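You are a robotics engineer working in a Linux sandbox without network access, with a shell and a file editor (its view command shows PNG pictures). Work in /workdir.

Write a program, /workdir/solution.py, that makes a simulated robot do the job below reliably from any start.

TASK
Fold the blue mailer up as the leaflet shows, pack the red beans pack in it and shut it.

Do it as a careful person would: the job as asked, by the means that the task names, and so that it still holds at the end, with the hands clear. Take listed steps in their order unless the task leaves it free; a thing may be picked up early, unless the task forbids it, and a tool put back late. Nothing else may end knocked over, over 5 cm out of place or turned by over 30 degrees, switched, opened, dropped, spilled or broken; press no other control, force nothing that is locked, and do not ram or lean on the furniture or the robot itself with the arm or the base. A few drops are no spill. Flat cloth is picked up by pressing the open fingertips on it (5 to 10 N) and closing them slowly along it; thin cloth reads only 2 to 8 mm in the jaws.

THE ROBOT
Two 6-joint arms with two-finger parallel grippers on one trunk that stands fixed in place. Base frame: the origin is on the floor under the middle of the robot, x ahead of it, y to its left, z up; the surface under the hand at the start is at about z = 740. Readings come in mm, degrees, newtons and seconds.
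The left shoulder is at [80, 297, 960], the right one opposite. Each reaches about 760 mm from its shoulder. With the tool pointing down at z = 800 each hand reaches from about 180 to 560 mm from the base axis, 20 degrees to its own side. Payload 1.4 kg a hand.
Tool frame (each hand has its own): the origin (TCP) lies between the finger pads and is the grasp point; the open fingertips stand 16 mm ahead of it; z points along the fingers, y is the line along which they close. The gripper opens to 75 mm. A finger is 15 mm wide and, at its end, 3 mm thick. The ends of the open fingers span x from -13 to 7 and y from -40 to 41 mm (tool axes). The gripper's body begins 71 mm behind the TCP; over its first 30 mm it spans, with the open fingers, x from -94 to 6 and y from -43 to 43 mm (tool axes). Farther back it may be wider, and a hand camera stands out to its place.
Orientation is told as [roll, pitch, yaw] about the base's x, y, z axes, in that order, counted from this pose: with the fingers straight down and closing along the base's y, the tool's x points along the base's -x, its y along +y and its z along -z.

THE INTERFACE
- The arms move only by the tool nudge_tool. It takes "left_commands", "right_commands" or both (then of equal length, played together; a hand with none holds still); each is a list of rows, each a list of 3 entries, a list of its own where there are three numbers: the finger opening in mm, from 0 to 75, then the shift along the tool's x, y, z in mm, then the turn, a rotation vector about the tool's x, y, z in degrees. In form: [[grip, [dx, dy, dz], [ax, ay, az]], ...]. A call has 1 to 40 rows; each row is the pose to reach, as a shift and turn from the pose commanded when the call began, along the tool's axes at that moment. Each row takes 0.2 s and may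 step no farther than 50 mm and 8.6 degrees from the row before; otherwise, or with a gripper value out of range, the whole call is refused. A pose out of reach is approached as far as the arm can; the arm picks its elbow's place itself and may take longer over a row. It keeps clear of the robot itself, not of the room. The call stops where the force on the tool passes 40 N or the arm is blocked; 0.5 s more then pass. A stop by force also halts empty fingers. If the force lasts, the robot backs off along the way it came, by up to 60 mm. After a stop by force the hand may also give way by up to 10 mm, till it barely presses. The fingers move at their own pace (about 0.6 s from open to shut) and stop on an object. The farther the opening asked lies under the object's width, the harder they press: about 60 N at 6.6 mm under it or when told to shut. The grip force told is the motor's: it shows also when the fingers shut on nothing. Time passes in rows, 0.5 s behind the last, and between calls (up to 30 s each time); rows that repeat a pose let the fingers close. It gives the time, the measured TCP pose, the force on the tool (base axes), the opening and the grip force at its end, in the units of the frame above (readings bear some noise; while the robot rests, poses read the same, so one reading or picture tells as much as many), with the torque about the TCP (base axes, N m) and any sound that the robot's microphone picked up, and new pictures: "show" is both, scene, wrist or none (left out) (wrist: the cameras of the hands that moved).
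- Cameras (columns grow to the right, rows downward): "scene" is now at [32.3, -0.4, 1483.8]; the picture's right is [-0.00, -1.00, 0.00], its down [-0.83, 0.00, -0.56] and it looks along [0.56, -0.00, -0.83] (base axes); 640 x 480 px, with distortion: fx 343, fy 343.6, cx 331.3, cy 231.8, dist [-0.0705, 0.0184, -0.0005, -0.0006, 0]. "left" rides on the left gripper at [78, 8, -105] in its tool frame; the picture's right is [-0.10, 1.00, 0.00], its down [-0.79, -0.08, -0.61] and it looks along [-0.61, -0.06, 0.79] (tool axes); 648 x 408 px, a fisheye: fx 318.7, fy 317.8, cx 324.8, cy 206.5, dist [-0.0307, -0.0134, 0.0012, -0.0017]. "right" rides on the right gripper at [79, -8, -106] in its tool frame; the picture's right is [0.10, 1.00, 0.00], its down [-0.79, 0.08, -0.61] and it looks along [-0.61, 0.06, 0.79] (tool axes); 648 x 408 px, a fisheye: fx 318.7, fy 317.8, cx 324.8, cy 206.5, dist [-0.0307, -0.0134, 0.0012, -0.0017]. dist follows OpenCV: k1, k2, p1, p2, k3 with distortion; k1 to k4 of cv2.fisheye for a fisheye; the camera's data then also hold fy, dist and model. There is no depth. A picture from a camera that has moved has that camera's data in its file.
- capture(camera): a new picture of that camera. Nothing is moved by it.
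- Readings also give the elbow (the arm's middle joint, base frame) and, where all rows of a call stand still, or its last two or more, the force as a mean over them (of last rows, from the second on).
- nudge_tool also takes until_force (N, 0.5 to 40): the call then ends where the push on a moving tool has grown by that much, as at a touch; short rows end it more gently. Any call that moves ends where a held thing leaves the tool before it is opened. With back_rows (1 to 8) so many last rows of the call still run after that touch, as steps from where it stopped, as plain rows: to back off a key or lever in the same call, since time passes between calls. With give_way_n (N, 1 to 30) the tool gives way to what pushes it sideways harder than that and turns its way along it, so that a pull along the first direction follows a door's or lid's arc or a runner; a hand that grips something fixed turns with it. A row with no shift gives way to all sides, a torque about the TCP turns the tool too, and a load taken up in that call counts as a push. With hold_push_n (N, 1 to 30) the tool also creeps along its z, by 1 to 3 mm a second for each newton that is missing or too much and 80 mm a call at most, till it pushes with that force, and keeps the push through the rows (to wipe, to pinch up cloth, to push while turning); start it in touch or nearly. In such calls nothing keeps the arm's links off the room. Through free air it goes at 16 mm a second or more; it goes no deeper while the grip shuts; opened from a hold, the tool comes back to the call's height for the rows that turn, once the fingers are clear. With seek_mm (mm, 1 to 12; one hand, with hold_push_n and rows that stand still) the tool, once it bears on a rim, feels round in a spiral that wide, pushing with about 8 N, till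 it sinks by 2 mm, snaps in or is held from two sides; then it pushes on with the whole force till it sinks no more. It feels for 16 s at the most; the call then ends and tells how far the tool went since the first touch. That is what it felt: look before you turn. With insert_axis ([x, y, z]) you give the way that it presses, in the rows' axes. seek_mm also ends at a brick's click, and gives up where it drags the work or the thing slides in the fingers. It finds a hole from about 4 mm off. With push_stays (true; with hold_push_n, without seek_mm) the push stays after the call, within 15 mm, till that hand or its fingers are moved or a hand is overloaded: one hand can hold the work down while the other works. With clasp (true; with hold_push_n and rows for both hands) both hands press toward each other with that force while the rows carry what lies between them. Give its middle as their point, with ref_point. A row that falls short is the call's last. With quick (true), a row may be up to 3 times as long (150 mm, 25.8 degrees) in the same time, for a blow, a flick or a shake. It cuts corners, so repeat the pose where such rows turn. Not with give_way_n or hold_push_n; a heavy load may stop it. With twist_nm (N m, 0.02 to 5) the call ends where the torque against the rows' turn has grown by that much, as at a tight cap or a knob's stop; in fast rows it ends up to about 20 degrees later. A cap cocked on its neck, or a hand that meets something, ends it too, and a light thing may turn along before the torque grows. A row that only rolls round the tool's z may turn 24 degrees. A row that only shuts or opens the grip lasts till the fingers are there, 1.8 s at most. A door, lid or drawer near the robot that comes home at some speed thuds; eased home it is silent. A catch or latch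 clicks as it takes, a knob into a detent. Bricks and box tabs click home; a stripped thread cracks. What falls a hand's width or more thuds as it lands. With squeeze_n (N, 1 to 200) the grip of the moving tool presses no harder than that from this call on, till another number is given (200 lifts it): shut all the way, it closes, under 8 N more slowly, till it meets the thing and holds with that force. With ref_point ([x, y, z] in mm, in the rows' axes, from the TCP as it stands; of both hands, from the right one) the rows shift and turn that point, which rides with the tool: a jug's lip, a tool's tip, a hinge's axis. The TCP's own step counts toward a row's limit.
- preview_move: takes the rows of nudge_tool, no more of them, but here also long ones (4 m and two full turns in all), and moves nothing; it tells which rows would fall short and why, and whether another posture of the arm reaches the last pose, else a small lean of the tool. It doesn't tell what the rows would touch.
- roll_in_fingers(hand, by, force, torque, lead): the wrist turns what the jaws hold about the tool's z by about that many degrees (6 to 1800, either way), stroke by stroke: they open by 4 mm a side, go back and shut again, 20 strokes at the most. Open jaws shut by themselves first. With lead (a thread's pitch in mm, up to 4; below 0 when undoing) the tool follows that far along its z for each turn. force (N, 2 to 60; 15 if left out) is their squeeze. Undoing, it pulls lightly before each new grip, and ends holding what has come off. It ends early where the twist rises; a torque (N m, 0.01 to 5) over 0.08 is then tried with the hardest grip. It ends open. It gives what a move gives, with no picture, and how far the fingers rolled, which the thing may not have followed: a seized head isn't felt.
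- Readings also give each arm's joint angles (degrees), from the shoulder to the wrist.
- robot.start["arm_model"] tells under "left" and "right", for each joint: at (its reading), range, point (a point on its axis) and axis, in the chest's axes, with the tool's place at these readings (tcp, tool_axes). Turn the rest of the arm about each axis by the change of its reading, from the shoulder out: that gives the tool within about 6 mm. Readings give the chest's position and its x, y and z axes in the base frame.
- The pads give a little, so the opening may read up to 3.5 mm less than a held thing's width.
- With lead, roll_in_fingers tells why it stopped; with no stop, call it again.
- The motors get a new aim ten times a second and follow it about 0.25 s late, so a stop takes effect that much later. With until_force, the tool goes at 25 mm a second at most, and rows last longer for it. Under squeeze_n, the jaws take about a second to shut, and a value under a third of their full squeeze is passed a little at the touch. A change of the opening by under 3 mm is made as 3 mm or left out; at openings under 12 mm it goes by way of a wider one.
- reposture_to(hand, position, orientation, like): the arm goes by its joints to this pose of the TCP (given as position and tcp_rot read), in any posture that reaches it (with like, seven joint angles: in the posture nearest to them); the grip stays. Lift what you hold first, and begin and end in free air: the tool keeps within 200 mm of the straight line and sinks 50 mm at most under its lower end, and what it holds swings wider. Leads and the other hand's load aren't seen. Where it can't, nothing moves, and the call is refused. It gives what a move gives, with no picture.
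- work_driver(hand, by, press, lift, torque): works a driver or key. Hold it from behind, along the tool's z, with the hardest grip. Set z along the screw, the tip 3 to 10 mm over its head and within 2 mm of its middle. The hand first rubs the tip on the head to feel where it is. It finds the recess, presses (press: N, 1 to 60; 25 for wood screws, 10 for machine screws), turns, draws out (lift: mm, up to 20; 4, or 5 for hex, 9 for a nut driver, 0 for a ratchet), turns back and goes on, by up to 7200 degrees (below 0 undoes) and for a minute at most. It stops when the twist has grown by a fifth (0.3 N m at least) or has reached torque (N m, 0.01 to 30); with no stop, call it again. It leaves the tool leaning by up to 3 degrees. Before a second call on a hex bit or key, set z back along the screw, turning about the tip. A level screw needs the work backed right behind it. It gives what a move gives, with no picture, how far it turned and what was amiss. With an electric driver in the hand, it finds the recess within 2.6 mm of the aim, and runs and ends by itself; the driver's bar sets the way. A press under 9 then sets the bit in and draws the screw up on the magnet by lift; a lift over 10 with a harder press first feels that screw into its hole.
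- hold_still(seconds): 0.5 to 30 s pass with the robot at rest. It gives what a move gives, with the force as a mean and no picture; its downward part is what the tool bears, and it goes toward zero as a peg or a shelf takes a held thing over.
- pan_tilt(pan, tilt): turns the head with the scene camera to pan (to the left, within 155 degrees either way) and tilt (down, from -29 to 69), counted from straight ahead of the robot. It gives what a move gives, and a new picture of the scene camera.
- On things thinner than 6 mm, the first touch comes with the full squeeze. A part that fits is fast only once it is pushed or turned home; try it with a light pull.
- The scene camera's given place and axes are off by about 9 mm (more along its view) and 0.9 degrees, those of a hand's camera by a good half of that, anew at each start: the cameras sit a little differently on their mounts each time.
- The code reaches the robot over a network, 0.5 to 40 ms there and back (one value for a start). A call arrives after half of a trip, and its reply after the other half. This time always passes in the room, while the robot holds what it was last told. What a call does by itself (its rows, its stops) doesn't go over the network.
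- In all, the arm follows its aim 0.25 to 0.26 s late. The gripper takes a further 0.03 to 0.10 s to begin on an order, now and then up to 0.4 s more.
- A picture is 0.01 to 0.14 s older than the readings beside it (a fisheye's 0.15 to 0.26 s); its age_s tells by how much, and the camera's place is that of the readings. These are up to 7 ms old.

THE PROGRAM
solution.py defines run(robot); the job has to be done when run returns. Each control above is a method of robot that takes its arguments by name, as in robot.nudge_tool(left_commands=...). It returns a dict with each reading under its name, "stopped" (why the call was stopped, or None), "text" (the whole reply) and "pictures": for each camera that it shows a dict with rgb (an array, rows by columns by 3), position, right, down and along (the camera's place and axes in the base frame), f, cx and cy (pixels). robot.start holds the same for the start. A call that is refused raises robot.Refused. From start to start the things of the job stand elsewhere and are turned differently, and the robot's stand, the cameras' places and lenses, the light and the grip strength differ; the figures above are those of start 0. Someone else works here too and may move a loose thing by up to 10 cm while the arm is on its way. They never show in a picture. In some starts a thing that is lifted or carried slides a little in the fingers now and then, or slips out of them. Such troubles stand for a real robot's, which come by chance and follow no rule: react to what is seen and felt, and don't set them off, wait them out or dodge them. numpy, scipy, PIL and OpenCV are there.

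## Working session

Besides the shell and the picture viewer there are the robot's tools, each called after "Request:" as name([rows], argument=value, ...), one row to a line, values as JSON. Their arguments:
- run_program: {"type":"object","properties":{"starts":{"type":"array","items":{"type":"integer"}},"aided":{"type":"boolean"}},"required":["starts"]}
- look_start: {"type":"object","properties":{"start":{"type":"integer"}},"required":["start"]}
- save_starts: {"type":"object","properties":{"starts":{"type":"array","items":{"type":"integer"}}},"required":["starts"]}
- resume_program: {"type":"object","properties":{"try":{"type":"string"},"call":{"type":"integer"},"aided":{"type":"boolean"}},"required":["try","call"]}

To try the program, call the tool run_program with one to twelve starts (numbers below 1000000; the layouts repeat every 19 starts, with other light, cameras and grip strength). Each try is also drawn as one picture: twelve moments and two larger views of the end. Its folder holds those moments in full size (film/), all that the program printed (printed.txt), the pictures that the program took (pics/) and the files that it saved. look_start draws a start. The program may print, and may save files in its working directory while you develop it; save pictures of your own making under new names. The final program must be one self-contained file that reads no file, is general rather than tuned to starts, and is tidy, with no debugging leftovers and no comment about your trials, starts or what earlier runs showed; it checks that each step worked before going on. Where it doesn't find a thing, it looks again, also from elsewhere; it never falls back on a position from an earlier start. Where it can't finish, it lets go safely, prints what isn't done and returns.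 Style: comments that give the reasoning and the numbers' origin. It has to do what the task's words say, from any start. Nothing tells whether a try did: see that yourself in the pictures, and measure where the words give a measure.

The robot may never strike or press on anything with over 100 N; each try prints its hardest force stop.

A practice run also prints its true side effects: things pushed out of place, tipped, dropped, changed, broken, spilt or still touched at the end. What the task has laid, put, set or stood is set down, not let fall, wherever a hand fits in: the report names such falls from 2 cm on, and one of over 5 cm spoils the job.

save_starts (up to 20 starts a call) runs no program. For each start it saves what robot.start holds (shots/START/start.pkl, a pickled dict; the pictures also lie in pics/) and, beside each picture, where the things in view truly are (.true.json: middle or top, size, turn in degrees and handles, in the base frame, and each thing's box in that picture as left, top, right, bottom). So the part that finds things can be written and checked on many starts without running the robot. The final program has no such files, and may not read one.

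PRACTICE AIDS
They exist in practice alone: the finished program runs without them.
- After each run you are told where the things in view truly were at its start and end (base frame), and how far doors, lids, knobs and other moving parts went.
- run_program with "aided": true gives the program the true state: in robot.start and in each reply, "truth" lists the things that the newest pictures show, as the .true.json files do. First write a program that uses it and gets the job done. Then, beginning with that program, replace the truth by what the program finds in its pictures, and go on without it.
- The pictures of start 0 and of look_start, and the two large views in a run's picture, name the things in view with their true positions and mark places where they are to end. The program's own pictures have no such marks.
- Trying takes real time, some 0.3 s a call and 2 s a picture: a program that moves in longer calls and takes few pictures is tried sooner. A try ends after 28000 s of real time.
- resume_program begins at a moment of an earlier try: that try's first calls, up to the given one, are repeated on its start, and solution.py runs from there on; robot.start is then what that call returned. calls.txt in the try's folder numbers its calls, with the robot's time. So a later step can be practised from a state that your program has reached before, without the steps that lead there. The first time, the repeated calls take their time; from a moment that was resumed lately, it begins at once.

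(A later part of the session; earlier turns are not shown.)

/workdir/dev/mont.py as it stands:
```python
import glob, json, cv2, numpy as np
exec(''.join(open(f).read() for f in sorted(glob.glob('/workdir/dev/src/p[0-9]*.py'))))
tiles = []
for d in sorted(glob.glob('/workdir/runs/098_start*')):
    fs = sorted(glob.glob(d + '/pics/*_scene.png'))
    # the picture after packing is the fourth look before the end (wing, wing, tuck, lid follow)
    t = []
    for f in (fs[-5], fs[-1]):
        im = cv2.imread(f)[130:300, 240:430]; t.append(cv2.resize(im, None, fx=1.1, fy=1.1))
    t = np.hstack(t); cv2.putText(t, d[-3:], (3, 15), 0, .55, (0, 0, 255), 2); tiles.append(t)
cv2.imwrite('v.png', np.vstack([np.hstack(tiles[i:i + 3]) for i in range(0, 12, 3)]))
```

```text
truly, at the end (base frame, mm): blue mailer right wall top middle [368.0, -35.0, 805.0], turned to 79.5 degrees (shut 90.0, open 0.0); blue mailer left wall top middle [367.0, 155.0, 805.0], turned to 78.6 degrees (shut 90.0, open 0.0); blue mailer right outer wall middle [368.0, -39.0, 773.0], turned to 89.7 degrees (shut 90.0, open 0.0); blue mailer left outer wall middle [367.0, 158.0, 773.0], turned to 89.7 degrees (shut 90.0, open 0.0); blue mailer right inner wall middle [368.0, -31.0, 775.0], turned to 99.7 degrees (shut 90.0, open 0.0); blue mailer left inner wall middle [367.0, 151.0, 775.0], turned to 100.6 degrees (shut 90.0, open 0.0); blue mailer lid middle [368.0, 60.0, 802.0], turned to 91.5 degrees (shut 90.0, open 0.0); carrying knob middle [332.0, -291.0, 755.0], turned -90.0 degrees; cayenne shaker middle [422.0, -301.0, 774.0], turned -90.0 degrees; blue mailer front wall middle [314.0, 60.0, 773.0], turned to 89.3 degrees (shut 90.0, open 0.0); blue mailer tuck flap middle [317.0, 60.0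, 772.0], turned to 88.1 degrees (shut 90.0, open 0.0); blue mailer back wall middle [421.0, 60.0, 773.0], turned to 91.0 degrees (shut 90.0, open 0.0); toothpick cup middle [352.0, -371.0, 774.0], turned -90.0 degrees; salt shaker middle [482.0, -371.0, 774.0], turned -90.0 degrees; leaflet middle [748.0, 289.0, 873.0], turned -93.0 degrees
truly, parts that move: blue mailer left outer wall turns from 90 (shut) to 0 (open) degrees: -0 at the start, -0.1 to 90.4 on the way, 89.7 at the end; blue mailer left back ear turns from 90 (shut) to 0 (open) degrees: 0 at the start, -34.1 to 159.9 on the way, 89.5 at the end; blue mailer left wall top turns from 90 (shut) to 0 (open) degrees: 0 at the start, 0 to 80.5 on the way, 78.6 at the end; blue mailer left inner wall turns from 90 (shut) to 0 (open) degrees: 0 at the start, 0 to 154.2 on the way, 100.6 at the end; blue mailer left front ear turns from 90 (shut) to 0 (open) degrees: -0 at the start, -14.5 to 151.2 on the way, 89.5 at the end; blue mailer back wall turns from 90 (shut) to 0 (open) degrees: -0 at the start, -0 to 149.8 on the way, 91 at the end; blue mailer left lid wing turns from 90 (shut) to 0 (open) degrees: 0 at the start, 0 to 161.4 on the way, 94.2 at the end; blue mailer front wall turns from 90 (shut) to 0 (open) degrees: 0 at the start, 0 to 143.3 on the way, 89.3 at the end
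Mishap: the pack has slid in the fingers
The mailer is folded, packed and shut.

start 262: the program ran to its end; ended at 733 s after 266 calls; force stops 0; side effects: none; picture: runs/099_start262/film.png
truly, at the start (base frame, mm): blue mailer middle [471.0, 140.0, 741.0], turned -74.0 degrees; red beans pack middle [515.0, -162.0, 758.0], turned -169.0 degrees; blue mailer inside top [475.0, 141.0, 743.0], turned -74.0 degrees; blue mailer left front ear middle [357.0, 230.0, 741.0], turned to -0.0 degrees (shut 90.0, open 0.0); blue mailer front wall middle [389.0, 115.0, 741.0], turned to 0.0 degrees (shut 90.0, open 0.0); toothpick cup middle [452.0, -421.0, 774.0], turned -90.0 degrees; carrying knob middle [432.0, -341.0, 755.0], turned -90.0 degrees; blue mailer left outer wall middle [434.0, 264.0, 741.0], turned to -0.0 degrees (shut 90.0, open 0.0); blue mailer left wall top middle [424.0, 298.0, 741.0], turned to 0.0 degrees (shut 90.0, open 0.0); blue mailer left inner wall middle [415.0, 331.0, 741.0], turned to 0.0 degrees (shut 90.0, open 0.0); blue mailer right front ear middle [424.0, 2.0, 741.0], turned to -0.0 degrees (shut 90.0, open 0.0); cayenne shaker middle [522.0, -351.0, 774.0], turned -90.0 degrees; blue mailer left back ear middle [518.0, 277.0, 741.0], turned to 0.0 degrees (shut 90.0, open 0.0); blue mailer back wall middle [553.0, 164.0, 741.0], turned to -0.0 degrees (shut 90.0, open 0.0); blue mailer right outer wall middle [508.0, 15.0, 741.0], turned to -0.0 degrees (shut 90.0, open 0.0); salt shaker middle [582.0, -421.0, 774.0], turned -90.0 degrees
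truly, at the end (base frame, mm): blue mailer left wall top middle [368.0, 148.0, 805.0], turned to 78.9 degrees (shut 90.0, open 0.0); blue mailer right wall top middle [368.0, -42.0, 805.0], turned to 78.9 degrees (shut 90.0, open 0.0); blue mailer left outer wall middle [368.0, 151.0, 773.0], turned to 89.7 degrees (shut 90.0, open 0.0); blue mailer right outer wall middle [368.0, -46.0, 773.0], turned to 89.7 degrees (shut 90.0, open 0.0); blue mailer left inner wall middle [368.0, 144.0, 775.0], turned to 100.3 degrees (shut 90.0, open 0.0); blue mailer right inner wall middle [368.0, -39.0, 775.0], turned to 100.3 degrees (shut 90.0, open 0.0); blue mailer right lid wing middle [369.0, -33.0, 779.0], turned to 92.1 degrees (shut 90.0, open 0.0); blue mailer lid middle [368.0, 53.0, 802.0], turned to 91.4 degrees (shut 90.0, open 0.0); blue mailer front wall middle [313.0, 53.0, 773.0], turned to 89.3 degrees (shut 90.0, open 0.0); blue mailer tuck flap middle [316.0, 53.0, 772.0], turned to 88.2 degrees (shut 90.0, open 0.0); blue mailer back wall middle [421.0, 53.0, 773.0], turned to 91.1 degrees (shut 90.0, open 0.0); carrying knob middle [432.0, -341.0, 755.0], turned -90.0 degrees; cayenne shaker middle [522.0, -351.0, 774.0], turned -90.0 degrees; toothpick cup middle [452.0, -421.0, 774.0], turned -90.0 degrees
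truly, parts that move: blue mailer left front ear turns from 90 (shut) to 0 (open) degrees: -0 at the start, -11.3 to 149.8 on the way, 89.5 at the end; blue mailer front wall turns from 90 (shut) to 0 (open) degrees: 0 at the start, 0 to 141.8 on the way, 89.3 at the end; blue mailer left outer wall turns from 90 (shut) to 0 (open) degrees: -0 at the start, -0.1 to 90.4 on the way, 89.7 at the end; blue mailer left wall top turns from 90 (shut) to 0 (open) degrees: 0 at the start, 0 to 80.4 on the way, 78.9 at the end; blue mailer left inner wall turns from 90 (shut) to 0 (open) degrees: 0 at the start, 0 to 154.2 on the way, 100.3 at the end; blue mailer right front ear turns from 90 (shut) to 0 (open) degrees: -0 at the start, -11.4 to 145.8 on the way, 89.5 at the end; blue mailer left back ear turns from 90 (shut) to 0 (open) degrees: 0 at the start, -26.5 to 160.2 on the way, 89.5 at the end; blue mailer back wall turns from 90 (shut) to 0 (open) degrees: -0 at the start, -0 to 147.3 on the way, 91.1 at the end
The mailer is folded, packed and shut.

start 263: the program ran to its end; ended at 731 s after 264 calls; force stops 0; side effects: none; picture: runs/099_start263/film.png
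truly, at the start (base frame, mm): blue mailer middle [404.0, 289.0, 741.0], turned -116.0 degrees; red beans pack middle [386.0, -95.0, 758.0], turned 2.0 degrees; blue mailer inside top [408.0, 288.0, 743.0], turned -116.0 degrees; blue mailer right inner wall middle [317.0, 110.0, 741.0], turned to 0.0 degrees (shut 90.0, open 0.0); blue mailer right wall top middle [332.0, 141.0, 741.0], turned to 0.0 degrees (shut 90.0, open 0.0); blue mailer right outer wall middle [348.0, 172.0, 741.0], turned to -0.0 degrees (shut 90.0, open 0.0); blue mailer front wall middle [327.0, 327.0, 741.0], turned to 0.0 degrees (shut 90.0, open 0.0); blue mailer right back ear middle [428.0, 146.0, 741.0], turned to 0.0 degrees (shut 90.0, open 0.0); blue mailer right front ear middle [277.0, 219.0, 741.0], turned to -0.0 degrees (shut 90.0, open 0.0); blue mailer left front ear middle [380.0, 433.0, 741.0], turned to -0.0 degrees (shut 90.0, open 0.0); blue mailer left outer wall middle [461.0, 406.0, 741.0], turned to -0.0 degrees (shut 90.0, open 0.0); blue mailer right lid wing middle [509.0, 116.0, 741.0], turned to 0.0 degrees (shut 90.0, open 0.0); blue mailer left wall top middle [476.0, 438.0, 741.0], turned to 0.0 degrees (shut 90.0, open 0.0); blue mailer back wall middle [481.0, 252.0, 741.0], turned to -0.0 degrees (shut 90.0, open 0.0); blue mailer left inner wall middle [491.0, 469.0, 741.0], turned to 0.0 degrees (shut 90.0, open 0.0); blue mailer left back ear middle [532.0, 360.0, 741.0], turned to 0.0 degrees (shut 90.0, open 0.0)
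truly, at the end (base frame, mm): blue mailer left wall top middle [369.0, 151.0, 805.0], turned to 78.5 degrees (shut 90.0, open 0.0); blue mailer right wall top middle [373.0, -40.0, 805.0], turned to 78.7 degrees (shut 90.0, open 0.0); blue mailer left outer wall middle [369.0, 154.0, 773.0], turned to 89.7 degrees (shut 90.0, open 0.0); blue mailer left inner wall middle [369.0, 147.0, 775.0], turned to 100.7 degrees (shut 90.0, open 0.0); blue mailer right outer wall middle [373.0, -43.0, 773.0], turned to 89.7 degrees (shut 90.0, open 0.0); blue mailer right inner wall middle [373.0, -36.0, 775.0], turned to 100.5 degrees (shut 90.0, open 0.0); blue mailer right lid wing middle [374.0, -30.0, 779.0], turned to 94.3 degrees (shut 90.0, open 0.0); blue mailer lid middle [371.0, 56.0, 802.0], turned to 91.5 degrees (shut 90.0, open 0.0); blue mailer front wall middle [316.0, 54.0, 773.0], turned to 89.3 degrees (shut 90.0, open 0.0); carrying knob middle [432.0, -291.0, 755.0], turned -90.0 degrees; blue mailer tuck flap middle [319.0, 55.0, 772.0], turned to 88.1 degrees (shut 90.0, open 0.0); blue mailer back wall middle [424.0, 57.0, 773.0], turned to 91.0 degrees (shut 90.0, open 0.0); cayenne shaker middle [522.0, -301.0, 774.0], turned -90.0 degrees; toothpick cup middle [452.0, -371.0, 774.0], turned -90.0 degrees; salt shaker middle [582.0, -371.0, 774.0], turned -90.0 degrees
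truly, parts that move: blue mailer right inner wall turns from 90 (shut) to 0 (open) degrees: 0 at the start, 0 to 154.2 on the way, 100.5 at the end; blue mailer right wall top turns from 90 (shut) to 0 (open) degrees: 0 at the start, 0 to 80.5 on the way, 78.7 at the end; blue mailer right outer wall turns from 90 (shut) to 0 (open) degrees: -0 at the start, -0 to 90.5 on the way, 89.7 at the end; blue mailer front wall turns from 90 (shut) to 0 (open) degrees: 0 at the start, 0 to 142.2 on the way, 89.3 at the end; blue mailer right back ear turns from 90 (shut) to 0 (open) degrees: 0 at the start, -26.5 to 158.3 on the way, 89.5 at the end; blue mailer right front ear turns from 90 (shut) to 0 (open) degrees: -0 at the start, -12.1 to 146.6 on the way, 89.5 at the end; blue mailer left front ear turns from 90 (shut) to 0 (open) degrees: -0 at the start, -12.1 to 150 on the way, 89.5 at the end; blue mailer left outer wall turns from 90 (shut) to 0 (open) degrees: -0 at the start, -0.1 to 90.5 on the way, 89.7 at the end
The mailer is folded, packed and shut.

start 264: the program ran to its end; ended at 733 s after 261 calls; force stops 0; side effects: none; picture: runs/099_start264/film.png
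truly, at the start (base frame, mm): blue mailer middle [364.0, 163.0, 741.0], turned -99.0 degrees; red beans pack middle [421.0, -106.0, 758.0], turned -126.0 degrees; blue mailer inside top [368.0, 162.0, 743.0], turned -99.0 degrees; toothpick cup middle [402.0, -421.0, 774.0], turned -90.0 degrees; carrying knob middle [382.0, -341.0, 755.0], turned -90.0 degrees; cayenne shaker middle [472.0, -351.0, 774.0], turned -90.0 degrees; blue mailer left front ear middle [299.0, 293.0, 741.0], turned to -0.0 degrees (shut 90.0, open 0.0); blue mailer front wall middle [279.0, 176.0, 741.0], turned to 0.0 degrees (shut 90.0, open 0.0); blue mailer left outer wall middle [384.0, 291.0, 741.0], turned to -0.0 degrees (shut 90.0, open 0.0); blue mailer left wall top middle [389.0, 326.0, 741.0], turned to 0.0 degrees (shut 90.0, open 0.0); blue mailer left inner wall middle [395.0, 359.0, 741.0], turned to 0.0 degrees (shut 90.0, open 0.0); salt shaker middle [532.0, -421.0, 774.0], turned -90.0 degrees; blue mailer left back ear middle [465.0, 267.0, 741.0], turned to 0.0 degrees (shut 90.0, open 0.0); blue mailer back wall middle [448.0, 149.0, 741.0], turned to -0.0 degrees (shut 90.0, open 0.0); blue mailer right front ear middle [262.0, 59.0, 741.0], turned to -0.0 degrees (shut 90.0, open 0.0); blue mailer right outer wall middle [343.0, 34.0, 741.0], turned to -0.0 degrees (shut 90.0, open 0.0)
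truly, at the end (base frame, mm): blue mailer right wall top middle [365.0, -35.0, 805.0], turned to 79.2 degrees (shut 90.0, open 0.0); blue mailer left wall top middle [369.0, 156.0, 805.0], turned to 78.3 degrees (shut 90.0, open 0.0); blue mailer right outer wall middle [365.0, -38.0, 773.0], turned to 89.7 degrees (shut 90.0, open 0.0); blue mailer left outer wall middle [369.0, 159.0, 773.0], turned to 89.7 degrees (shut 90.0, open 0.0); blue mailer right inner wall middle [365.0, -31.0, 775.0], turned to 100.1 degrees (shut 90.0, open 0.0); blue mailer left inner wall middle [369.0, 152.0, 775.0], turned to 100.9 degrees (shut 90.0, open 0.0); blue mailer lid middle [368.0, 60.0, 802.0], turned to 91.5 degrees (shut 90.0, open 0.0); blue mailer front wall middle [313.0, 61.0, 773.0], turned to 89.3 degrees (shut 90.0, open 0.0); blue mailer tuck flap middle [316.0, 61.0, 772.0], turned to 88.1 degrees (shut 90.0, open 0.0); blue mailer back wall middle [421.0, 59.0, 773.0], turned to 91.0 degrees (shut 90.0, open 0.0); carrying knob middle [382.0, -341.0, 755.0], turned -90.0 degrees; cayenne shaker middle [472.0, -351.0, 774.0], turned -90.0 degrees; toothpick cup middle [402.0, -421.0, 774.0], turned -90.0 degrees; salt shaker middle [532.0, -421.0, 774.0], turned -90.0 degrees
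truly, parts that move: blue mailer left front ear turns from 90 (shut) to 0 (open) degrees: -0 at the start, -18 to 153.5 on the way, 89.5 at the end; blue mailer front wall turns from 90 (shut) to 0 (open) degrees: 0 at the start, 0 to 144.5 on the way, 89.3 at the end; blue mailer left outer wall turns from 90 (shut) to 0 (open) degrees: -0 at the start, -0.1 to 90.4 on the way, 89.7 at the end; blue mailer left wall top turns from 90 (shut) to 0 (open) degrees: 0 at the start, 0 to 80.1 on the way, 78.3 at the end; blue mailer left inner wall turns from 90 (shut) to 0 (open) degrees: 0 at the start, 0 to 154.2 on the way, 100.9 at the end; blue mailer left back ear turns from 90 (shut) to 0 (open) degrees: 0 at the start, -36.8 to 157.7 on the way, 89.5 at the end; blue mailer back wall turns from 90 (shut) to 0 (open) degrees: -0 at the start, -0 to 150.5 on the way, 91 at the end; blue mailer right front ear turns from 90 (shut) to 0 (open) degrees: -0 at the start, -18 to 148.3 on the way, 89.5 at the end
The mailer is folded, packed and shut.

start 265: the program ran to its end; ended at 718 s after 256 calls; force stops 0; side effects: none; picture: runs/099_start265/film.png
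truly, at the start (base frame, mm): blue mailer middle [321.0, 96.0, 741.0], turned -74.0 degrees; red beans pack middle [412.0, -306.0, 758.0], turned -111.0 degrees; blue mailer inside top [325.0, 97.0, 743.0], turned -74.0 degrees; blue mailer right inner wall middle [375.0, -96.0, 741.0], turned to 0.0 degrees (shut 90.0, open 0.0); blue mailer right wall top middle [366.0, -63.0, 741.0], turned to 0.0 degrees (shut 90.0, open 0.0); blue mailer front wall middle [239.0, 73.0, 741.0], turned to 0.0 degrees (shut 90.0, open 0.0); blue mailer right front ear middle [272.0, -41.0, 741.0], turned to -0.0 degrees (shut 90.0, open 0.0); blue mailer back wall middle [404.0, 119.0, 741.0], turned to -0.0 degrees (shut 90.0, open 0.0); blue mailer right outer wall middle [356.0, -29.0, 741.0], turned to -0.0 degrees (shut 90.0, open 0.0); blue mailer left outer wall middle [287.0, 221.0, 741.0], turned to -0.0 degrees (shut 90.0, open 0.0); blue mailer left front ear middle [209.0, 188.0, 741.0], turned to -0.0 degrees (shut 90.0, open 0.0); blue mailer left back ear middle [371.0, 233.0, 741.0], turned to 0.0 degrees (shut 90.0, open 0.0); blue mailer right back ear middle [434.0, 4.0, 741.0], turned to 0.0 degrees (shut 90.0, open 0.0); blue mailer left wall top middle [277.0, 255.0, 741.0], turned to 0.0 degrees (shut 90.0, open 0.0); blue mailer lid middle [485.0, 141.0, 741.0], turned to -0.0 degrees (shut 90.0, open 0.0); blue mailer left inner wall middle [268.0, 288.0, 741.0], turned to 0.0 degrees (shut 90.0, open 0.0)
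truly, at the end (base frame, mm): blue mailer left wall top middle [362.0, 144.0, 805.0], turned to 78.8 degrees (shut 90.0, open 0.0); blue mailer right wall top middle [365.0, -46.0, 805.0], turned to 79.3 degrees (shut 90.0, open 0.0); blue mailer left outer wall middle [362.0, 148.0, 773.0], turned to 89.7 degrees (shut 90.0, open 0.0); blue mailer right outer wall middle [365.0, -49.0, 773.0], turned to 89.7 degrees (shut 90.0, open 0.0); blue mailer left inner wall middle [362.0, 140.0, 775.0], turned to 100.4 degrees (shut 90.0, open 0.0); blue mailer left lid wing middle [363.0, 134.0, 779.0], turned to 95.8 degrees (shut 90.0, open 0.0); blue mailer right inner wall middle [365.0, -42.0, 775.0], turned to 99.9 degrees (shut 90.0, open 0.0); blue mailer lid middle [363.0, 49.0, 802.0], turned to 91.4 degrees (shut 90.0, open 0.0); blue mailer front wall middle [309.0, 48.0, 773.0], turned to 89.2 degrees (shut 90.0, open 0.0); blue mailer tuck flap middle [312.0, 48.0, 772.0], turned to 88.2 degrees (shut 90.0, open 0.0); blue mailer back wall middle [416.0, 50.0, 773.0], turned to 91.2 degrees (shut 90.0, open 0.0); carrying knob middle [332.0, -491.0, 755.0], turned -90.0 degrees; cayenne shaker middle [422.0, -501.0, 774.0], turned -90.0 degrees; leaflet middle [745.0, -26.0, 873.0], turned -88.0 degrees; toothpick cup middle [352.0, -571.0, 774.0], turned -90.0 degrees
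truly, parts that move: blue mailer right inner wall turns from 90 (shut) to 0 (open) degrees: 0 at the start, 0 to 154.2 on the way, 99.9 at the end; blue mailer right wall top turns from 90 (shut) to 0 (open) degrees: 0 at the start, 0 to 81 on the way, 79.3 at the end; blue mailer front wall turns from 90 (shut) to 0 (open) degrees: 0 at the start, 0 to 144.3 on the way, 89.2 at the end; blue mailer right front ear turns from 90 (shut) to 0 (open) degrees: -0 at the start, -17.6 to 149 on the way, 89.5 at the end; blue mailer back wall turns from 90 (shut) to 0 (open) degrees: -0 at the start, -0 to 149.4 on the way, 91.2 at the end; blue mailer right outer wall turns from 90 (shut) to 0 (open) degrees: -0 at the start, -0 to 90.5 on the way, 89.7 at the end; blue mailer left outer wall turns from 90 (shut) to 0 (open) degrees: -0 at the start, -0.1 to 90.5 on the way, 89.7 at the end; blue mailer left front ear turns from 90 (shut) to 0 (open) degrees: -0 at the start, -17.5 to 151.5 on the way, 89.5 at the end
The mailer is folded, packed and shut.

start 266: the program ran to its end; ended at 754 s after 269 calls; force stops 0; side effects: none; picture: runs/099_start266/film.png
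truly, at the start (base frame, mm): blue mailer middle [393.0, 253.0, 741.0], turned -82.0 degrees; red beans pack middle [492.0, -127.0, 758.0], turned -146.0 degrees; blue mailer inside top [397.0, 253.0, 743.0], turned -82.0 degrees; carrying knob middle [382.0, -341.0, 755.0], turned -90.0 degrees; toothpick cup middle [402.0, -421.0, 774.0], turned -90.0 degrees; blue mailer front wall middle [309.0, 241.0, 741.0], turned to 0.0 degrees (shut 90.0, open 0.0); cayenne shaker middle [472.0, -351.0, 774.0], turned -90.0 degrees; blue mailer left front ear middle [293.0, 359.0, 741.0], turned to -0.0 degrees (shut 90.0, open 0.0); blue mailer right front ear middle [327.0, 123.0, 741.0], turned to -0.0 degrees (shut 90.0, open 0.0); blue mailer left outer wall middle [375.0, 382.0, 741.0], turned to -0.0 degrees (shut 90.0, open 0.0); salt shaker middle [532.0, -421.0, 774.0], turned -90.0 degrees; blue mailer left wall top middle [370.0, 416.0, 741.0], turned to 0.0 degrees (shut 90.0, open 0.0); blue mailer right outer wall middle [411.0, 124.0, 741.0], turned to -0.0 degrees (shut 90.0, open 0.0); blue mailer back wall middle [478.0, 265.0, 741.0], turned to -0.0 degrees (shut 90.0, open 0.0); blue mailer left inner wall middle [365.0, 450.0, 741.0], turned to 0.0 degrees (shut 90.0, open 0.0); blue mailer left back ear middle [460.0, 382.0, 741.0], turned to 0.0 degrees (shut 90.0, open 0.0)
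truly, at the end (base frame, mm): blue mailer right wall top middle [368.0, -42.0, 805.0], turned to 78.5 degrees (shut 90.0, open 0.0); blue mailer left wall top middle [370.0, 148.0, 805.0], turned to 79.2 degrees (shut 90.0, open 0.0); blue mailer right outer wall middle [368.0, -46.0, 773.0], turned to 89.7 degrees (shut 90.0, open 0.0); blue mailer left outer wall middle [370.0, 151.0, 773.0], turned to 89.7 degrees (shut 90.0, open 0.0); blue mailer right inner wall middle [368.0, -39.0, 775.0], turned to 100.7 degrees (shut 90.0, open 0.0); blue mailer left inner wall middle [370.0, 144.0, 775.0], turned to 100.0 degrees (shut 90.0, open 0.0); blue mailer left lid wing middle [371.0, 138.0, 779.0], turned to 94.5 degrees (shut 90.0, open 0.0); blue mailer lid middle [369.0, 53.0, 802.0], turned to 91.5 degrees (shut 90.0, open 0.0); blue mailer front wall middle [314.0, 53.0, 773.0], turned to 89.3 degrees (shut 90.0, open 0.0); blue mailer tuck flap middle [317.0, 53.0, 772.0], turned to 88.1 degrees (shut 90.0, open 0.0); blue mailer back wall middle [422.0, 52.0, 773.0], turned to 91.0 degrees (shut 90.0, open 0.0); carrying knob middle [382.0, -341.0, 755.0], turned -90.0 degrees; cayenne shaker middle [472.0, -351.0, 774.0], turned -90.0 degrees; toothpick cup middle [402.0, -421.0, 774.0], turned -90.0 degrees
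truly, parts that move: blue mailer front wall turns from 90 (shut) to 0 (open) degrees: 0 at the start, 0 to 143.4 on the way, 89.3 at the end; blue mailer left front ear turns from 90 (shut) to 0 (open) degrees: -0 at the start, -14.6 to 152.8 on the way, 89.5 at the end; blue mailer right front ear turns from 90 (shut) to 0 (open) degrees: -0 at the start, -15 to 146 on the way, 89.5 at the end; blue mailer left outer wall turns from 90 (shut) to 0 (open) degrees: -0 at the start, -0.1 to 90.5 on the way, 89.7 at the end; blue mailer left wall top turns from 90 (shut) to 0 (open) degrees: 0 at the start, 0 to 80.7 on the way, 79.2 at the end; blue mailer right outer wall turns from 90 (shut) to 0 (open) degrees: -0 at the start, -0 to 90.5 on the way, 89.7 at the end; blue mailer back wall turns from 90 (shut) to 0 (open) degrees: -0 at the start, -0 to 148.5 on the way, 91 at the end; blue mailer left inner wall turns from 90 (shut) to 0 (open) degrees: 0 at the start, 0 to 154.2 on the way, 100 at the end
The mailer is folded, packed and shut.

start 267: the program ran to its end; ended at 725 s after 264 calls; force stops 0; side effects: none; picture: runs/099_start267/film.png
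truly, at the start (base frame, mm): blue mailer middle [235.0, 17.0, 741.0], turned -95.0 degrees; red beans pack middle [430.0, -180.0, 758.0], turned -151.0 degrees; blue mailer inside top [239.0, 17.0, 743.0], turned -95.0 degrees; blue mailer back wall middle [321.0, 9.0, 741.0], turned to -0.0 degrees (shut 90.0, open 0.0); blue mailer left outer wall middle [248.0, 147.0, 741.0], turned to -0.0 degrees (shut 90.0, open 0.0); blue mailer left back ear middle [330.0, 128.0, 741.0], turned to 0.0 degrees (shut 90.0, open 0.0); blue mailer front wall middle [150.0, 25.0, 741.0], turned to -0.0 degrees (shut 90.0, open 0.0); blue mailer left wall top middle [251.0, 181.0, 741.0], turned to 0.0 degrees (shut 90.0, open 0.0); blue mailer right inner wall middle [217.0, -181.0, 741.0], turned to 0.0 degrees (shut 90.0, open 0.0); blue mailer right back ear middle [308.0, -109.0, 741.0], turned to 0.0 degrees (shut 90.0, open 0.0); blue mailer left front ear middle [163.0, 143.0, 741.0], turned to -0.0 degrees (shut 90.0, open 0.0); blue mailer right wall top middle [220.0, -147.0, 741.0], turned to 0.0 degrees (shut 90.0, open 0.0); blue mailer right lid wing middle [394.0, -108.0, 741.0], turned to 0.0 degrees (shut 90.0, open 0.0); blue mailer lid middle [404.0, 1.0, 741.0], turned to -0.0 degrees (shut 90.0, open 0.0); blue mailer left inner wall middle [254.0, 216.0, 741.0], turned to 0.0 degrees (shut 90.0, open 0.0); blue mailer right outer wall middle [223.0, -112.0, 741.0], turned to -0.0 degrees (shut 90.0, open 0.0)
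truly, at the end (base frame, mm): blue mailer right wall top middle [377.0, -45.0, 805.0], turned to 79.1 degrees (shut 90.0, open 0.0); blue mailer left wall top middle [377.0, 145.0, 805.0], turned to 78.5 degrees (shut 90.0, open 0.0); blue mailer right outer wall middle [377.0, -48.0, 773.0], turned to 89.7 degrees (shut 90.0, open 0.0); blue mailer left outer wall middle [377.0, 149.0, 773.0], turned to 89.7 degrees (shut 90.0, open 0.0); blue mailer right inner wall middle [377.0, -41.0, 775.0], turned to 100.1 degrees (shut 90.0, open 0.0); blue mailer left inner wall middle [377.0, 142.0, 775.0], turned to 100.7 degrees (shut 90.0, open 0.0); blue mailer lid middle [377.0, 50.0, 802.0], turned to 91.4 degrees (shut 90.0, open 0.0); blue mailer front wall middle [322.0, 50.0, 773.0], turned to 89.3 degrees (shut 90.0, open 0.0); blue mailer tuck flap middle [325.0, 50.0, 772.0], turned to 88.2 degrees (shut 90.0, open 0.0); blue mailer back wall middle [430.0, 50.0, 773.0], turned to 91.1 degrees (shut 90.0, open 0.0); cayenne shaker middle [372.0, -451.0, 774.0], turned -90.0 degrees; carrying knob middle [282.0, -441.0, 755.0], turned -90.0 degrees; leaflet middle [704.0, 101.0, 873.0], turned -90.0 degrees; toothpick cup middle [302.0, -521.0, 774.0], turned -90.0 degrees; salt shaker middle [432.0, -521.0, 774.0], turned -90.0 degrees
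truly, parts that move: blue mailer back wall turns from 90 (shut) to 0 (open) degrees: -0 at the start, -0 to 149.3 on the way, 91.1 at the end; blue mailer left outer wall turns from 90 (shut) to 0 (open) degrees: -0 at the start, -0.1 to 90.5 on the way, 89.7 at the end; blue mailer left back ear turns from 90 (shut) to 0 (open) degrees: 0 at the start, -32.3 to 155.7 on the way, 89.5 at the end; blue mailer front wall turns from 90 (shut) to 0 (open) degrees: -0 at the start, -0 to 143.5 on the way, 89.3 at the end; blue mailer left wall top turns from 90 (shut) to 0 (open) degrees: 0 at the start, 0 to 80.3 on the way, 78.5 at the end; blue mailer right inner wall turns from 90 (shut) to 0 (open) degrees: 0 at the start, 0 to 154.2 on the way, 100.1 at the end; blue mailer right back ear turns from 90 (shut) to 0 (open) degrees: 0 at the start, -32.3 to 158.3 on the way, 89.5 at the end; blue mailer left front ear turns from 90 (shut) to 0 (open) degrees: -0 at the start, -14.8 to 154.8 on the way, 90 at the end
The mailer is folded, packed and shut.
```

```bash
cd /workdir/dev && export OMP_NUM_THREADS=1 && sed -i 's/098_start/099_start/' mont.py && python3 mont.py && python3 - <<'E'
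import cv2, numpy as np, glob, os
fs = [f for f in sorted(glob.glob('/workdir/runs/099_start261/pics/2*_right.png')) if not os.path.exists(f.replace('_right', '_left'))]
print([os.path.basename(f) for f in fs])
top = cv2.imread('v.png'); w = top.shape[1] // 3
row = np.hstack([cv2.resize(cv2.imread(f), (w, 263)) for f in fs[1:4]])
cv2.imwrite('v.png', np.vstack([top[:, :row.shape[1]], row]))
E
md5sum ../solution.py ../runs/099_start267/solution.py; cat ../runs/099_start*/printed.txt | sort | uniq -c; grep -n -i "start [0-9]\|truth\|pickle\|open(\|trial\|debug" ../solution.py
```

```text
['239_right.png', '243_right.png', '245_right.png', '254_right.png', '258_right.png', '260_right.png', '262_right.png']
05e3fc7db190788d07f25d8f28e66a6d  ../solution.py
05e3fc7db190788d07f25d8f28e66a6d  ../runs/099_start267/solution.py
      1 Mishap: the pack has slid in the fingers
     12 The mailer is folded, packed and shut.
```

View /workdir/dev/v.png

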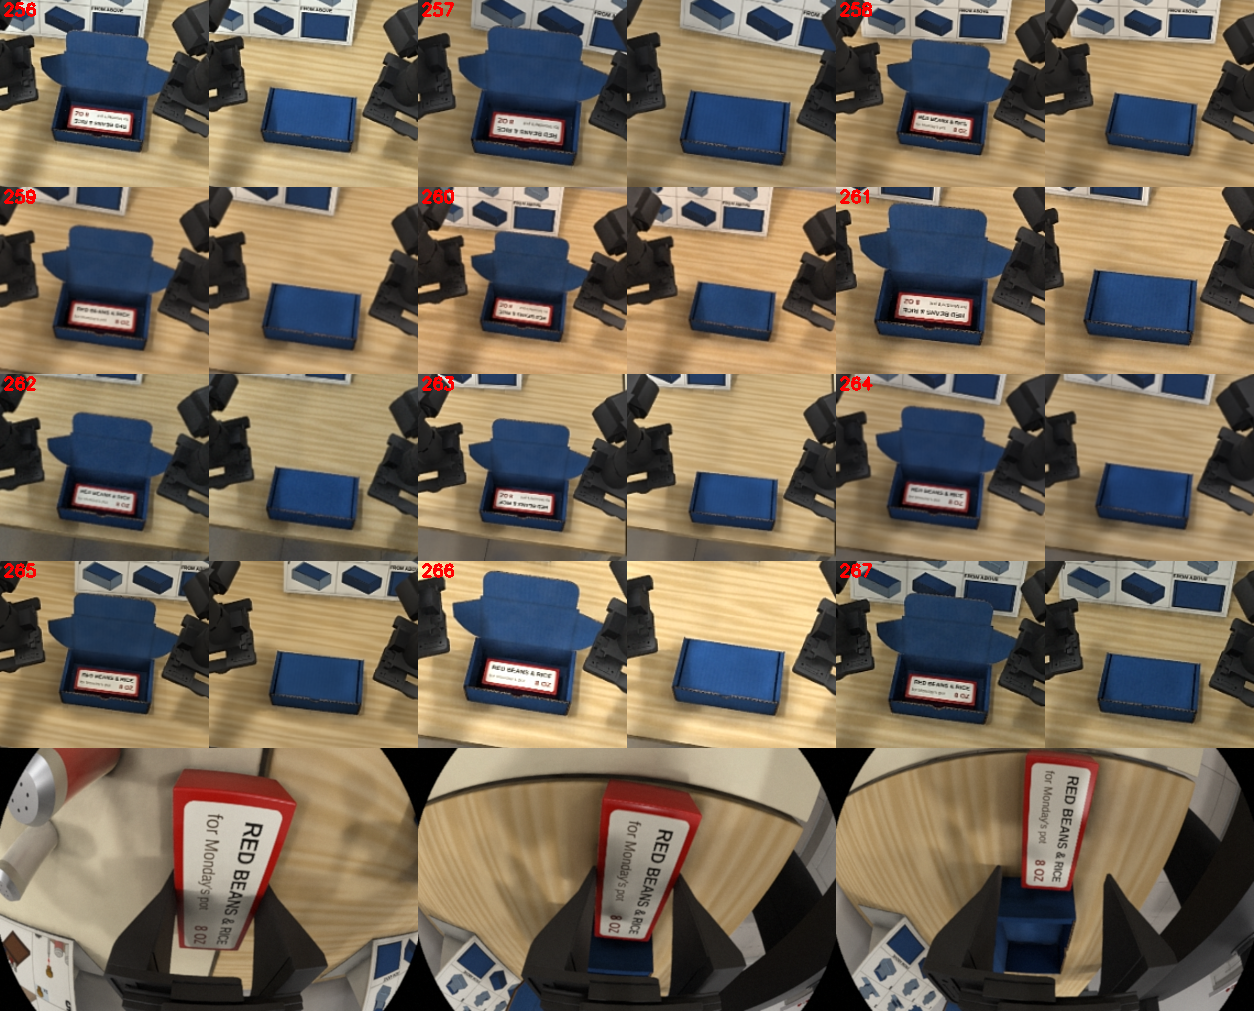

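```bash
cd /workdir && md5sum solution.py && wc -l solution.py && python3 -m py_compile solution.py && echo compiles && grep -nE "open\(|np\.load|pickle|imread|imwrite|truth" solution.py | head
```

```text
05e3fc7db190788d07f25d8f28e66a6d  solution.py
2013 solution.py
compiles
```

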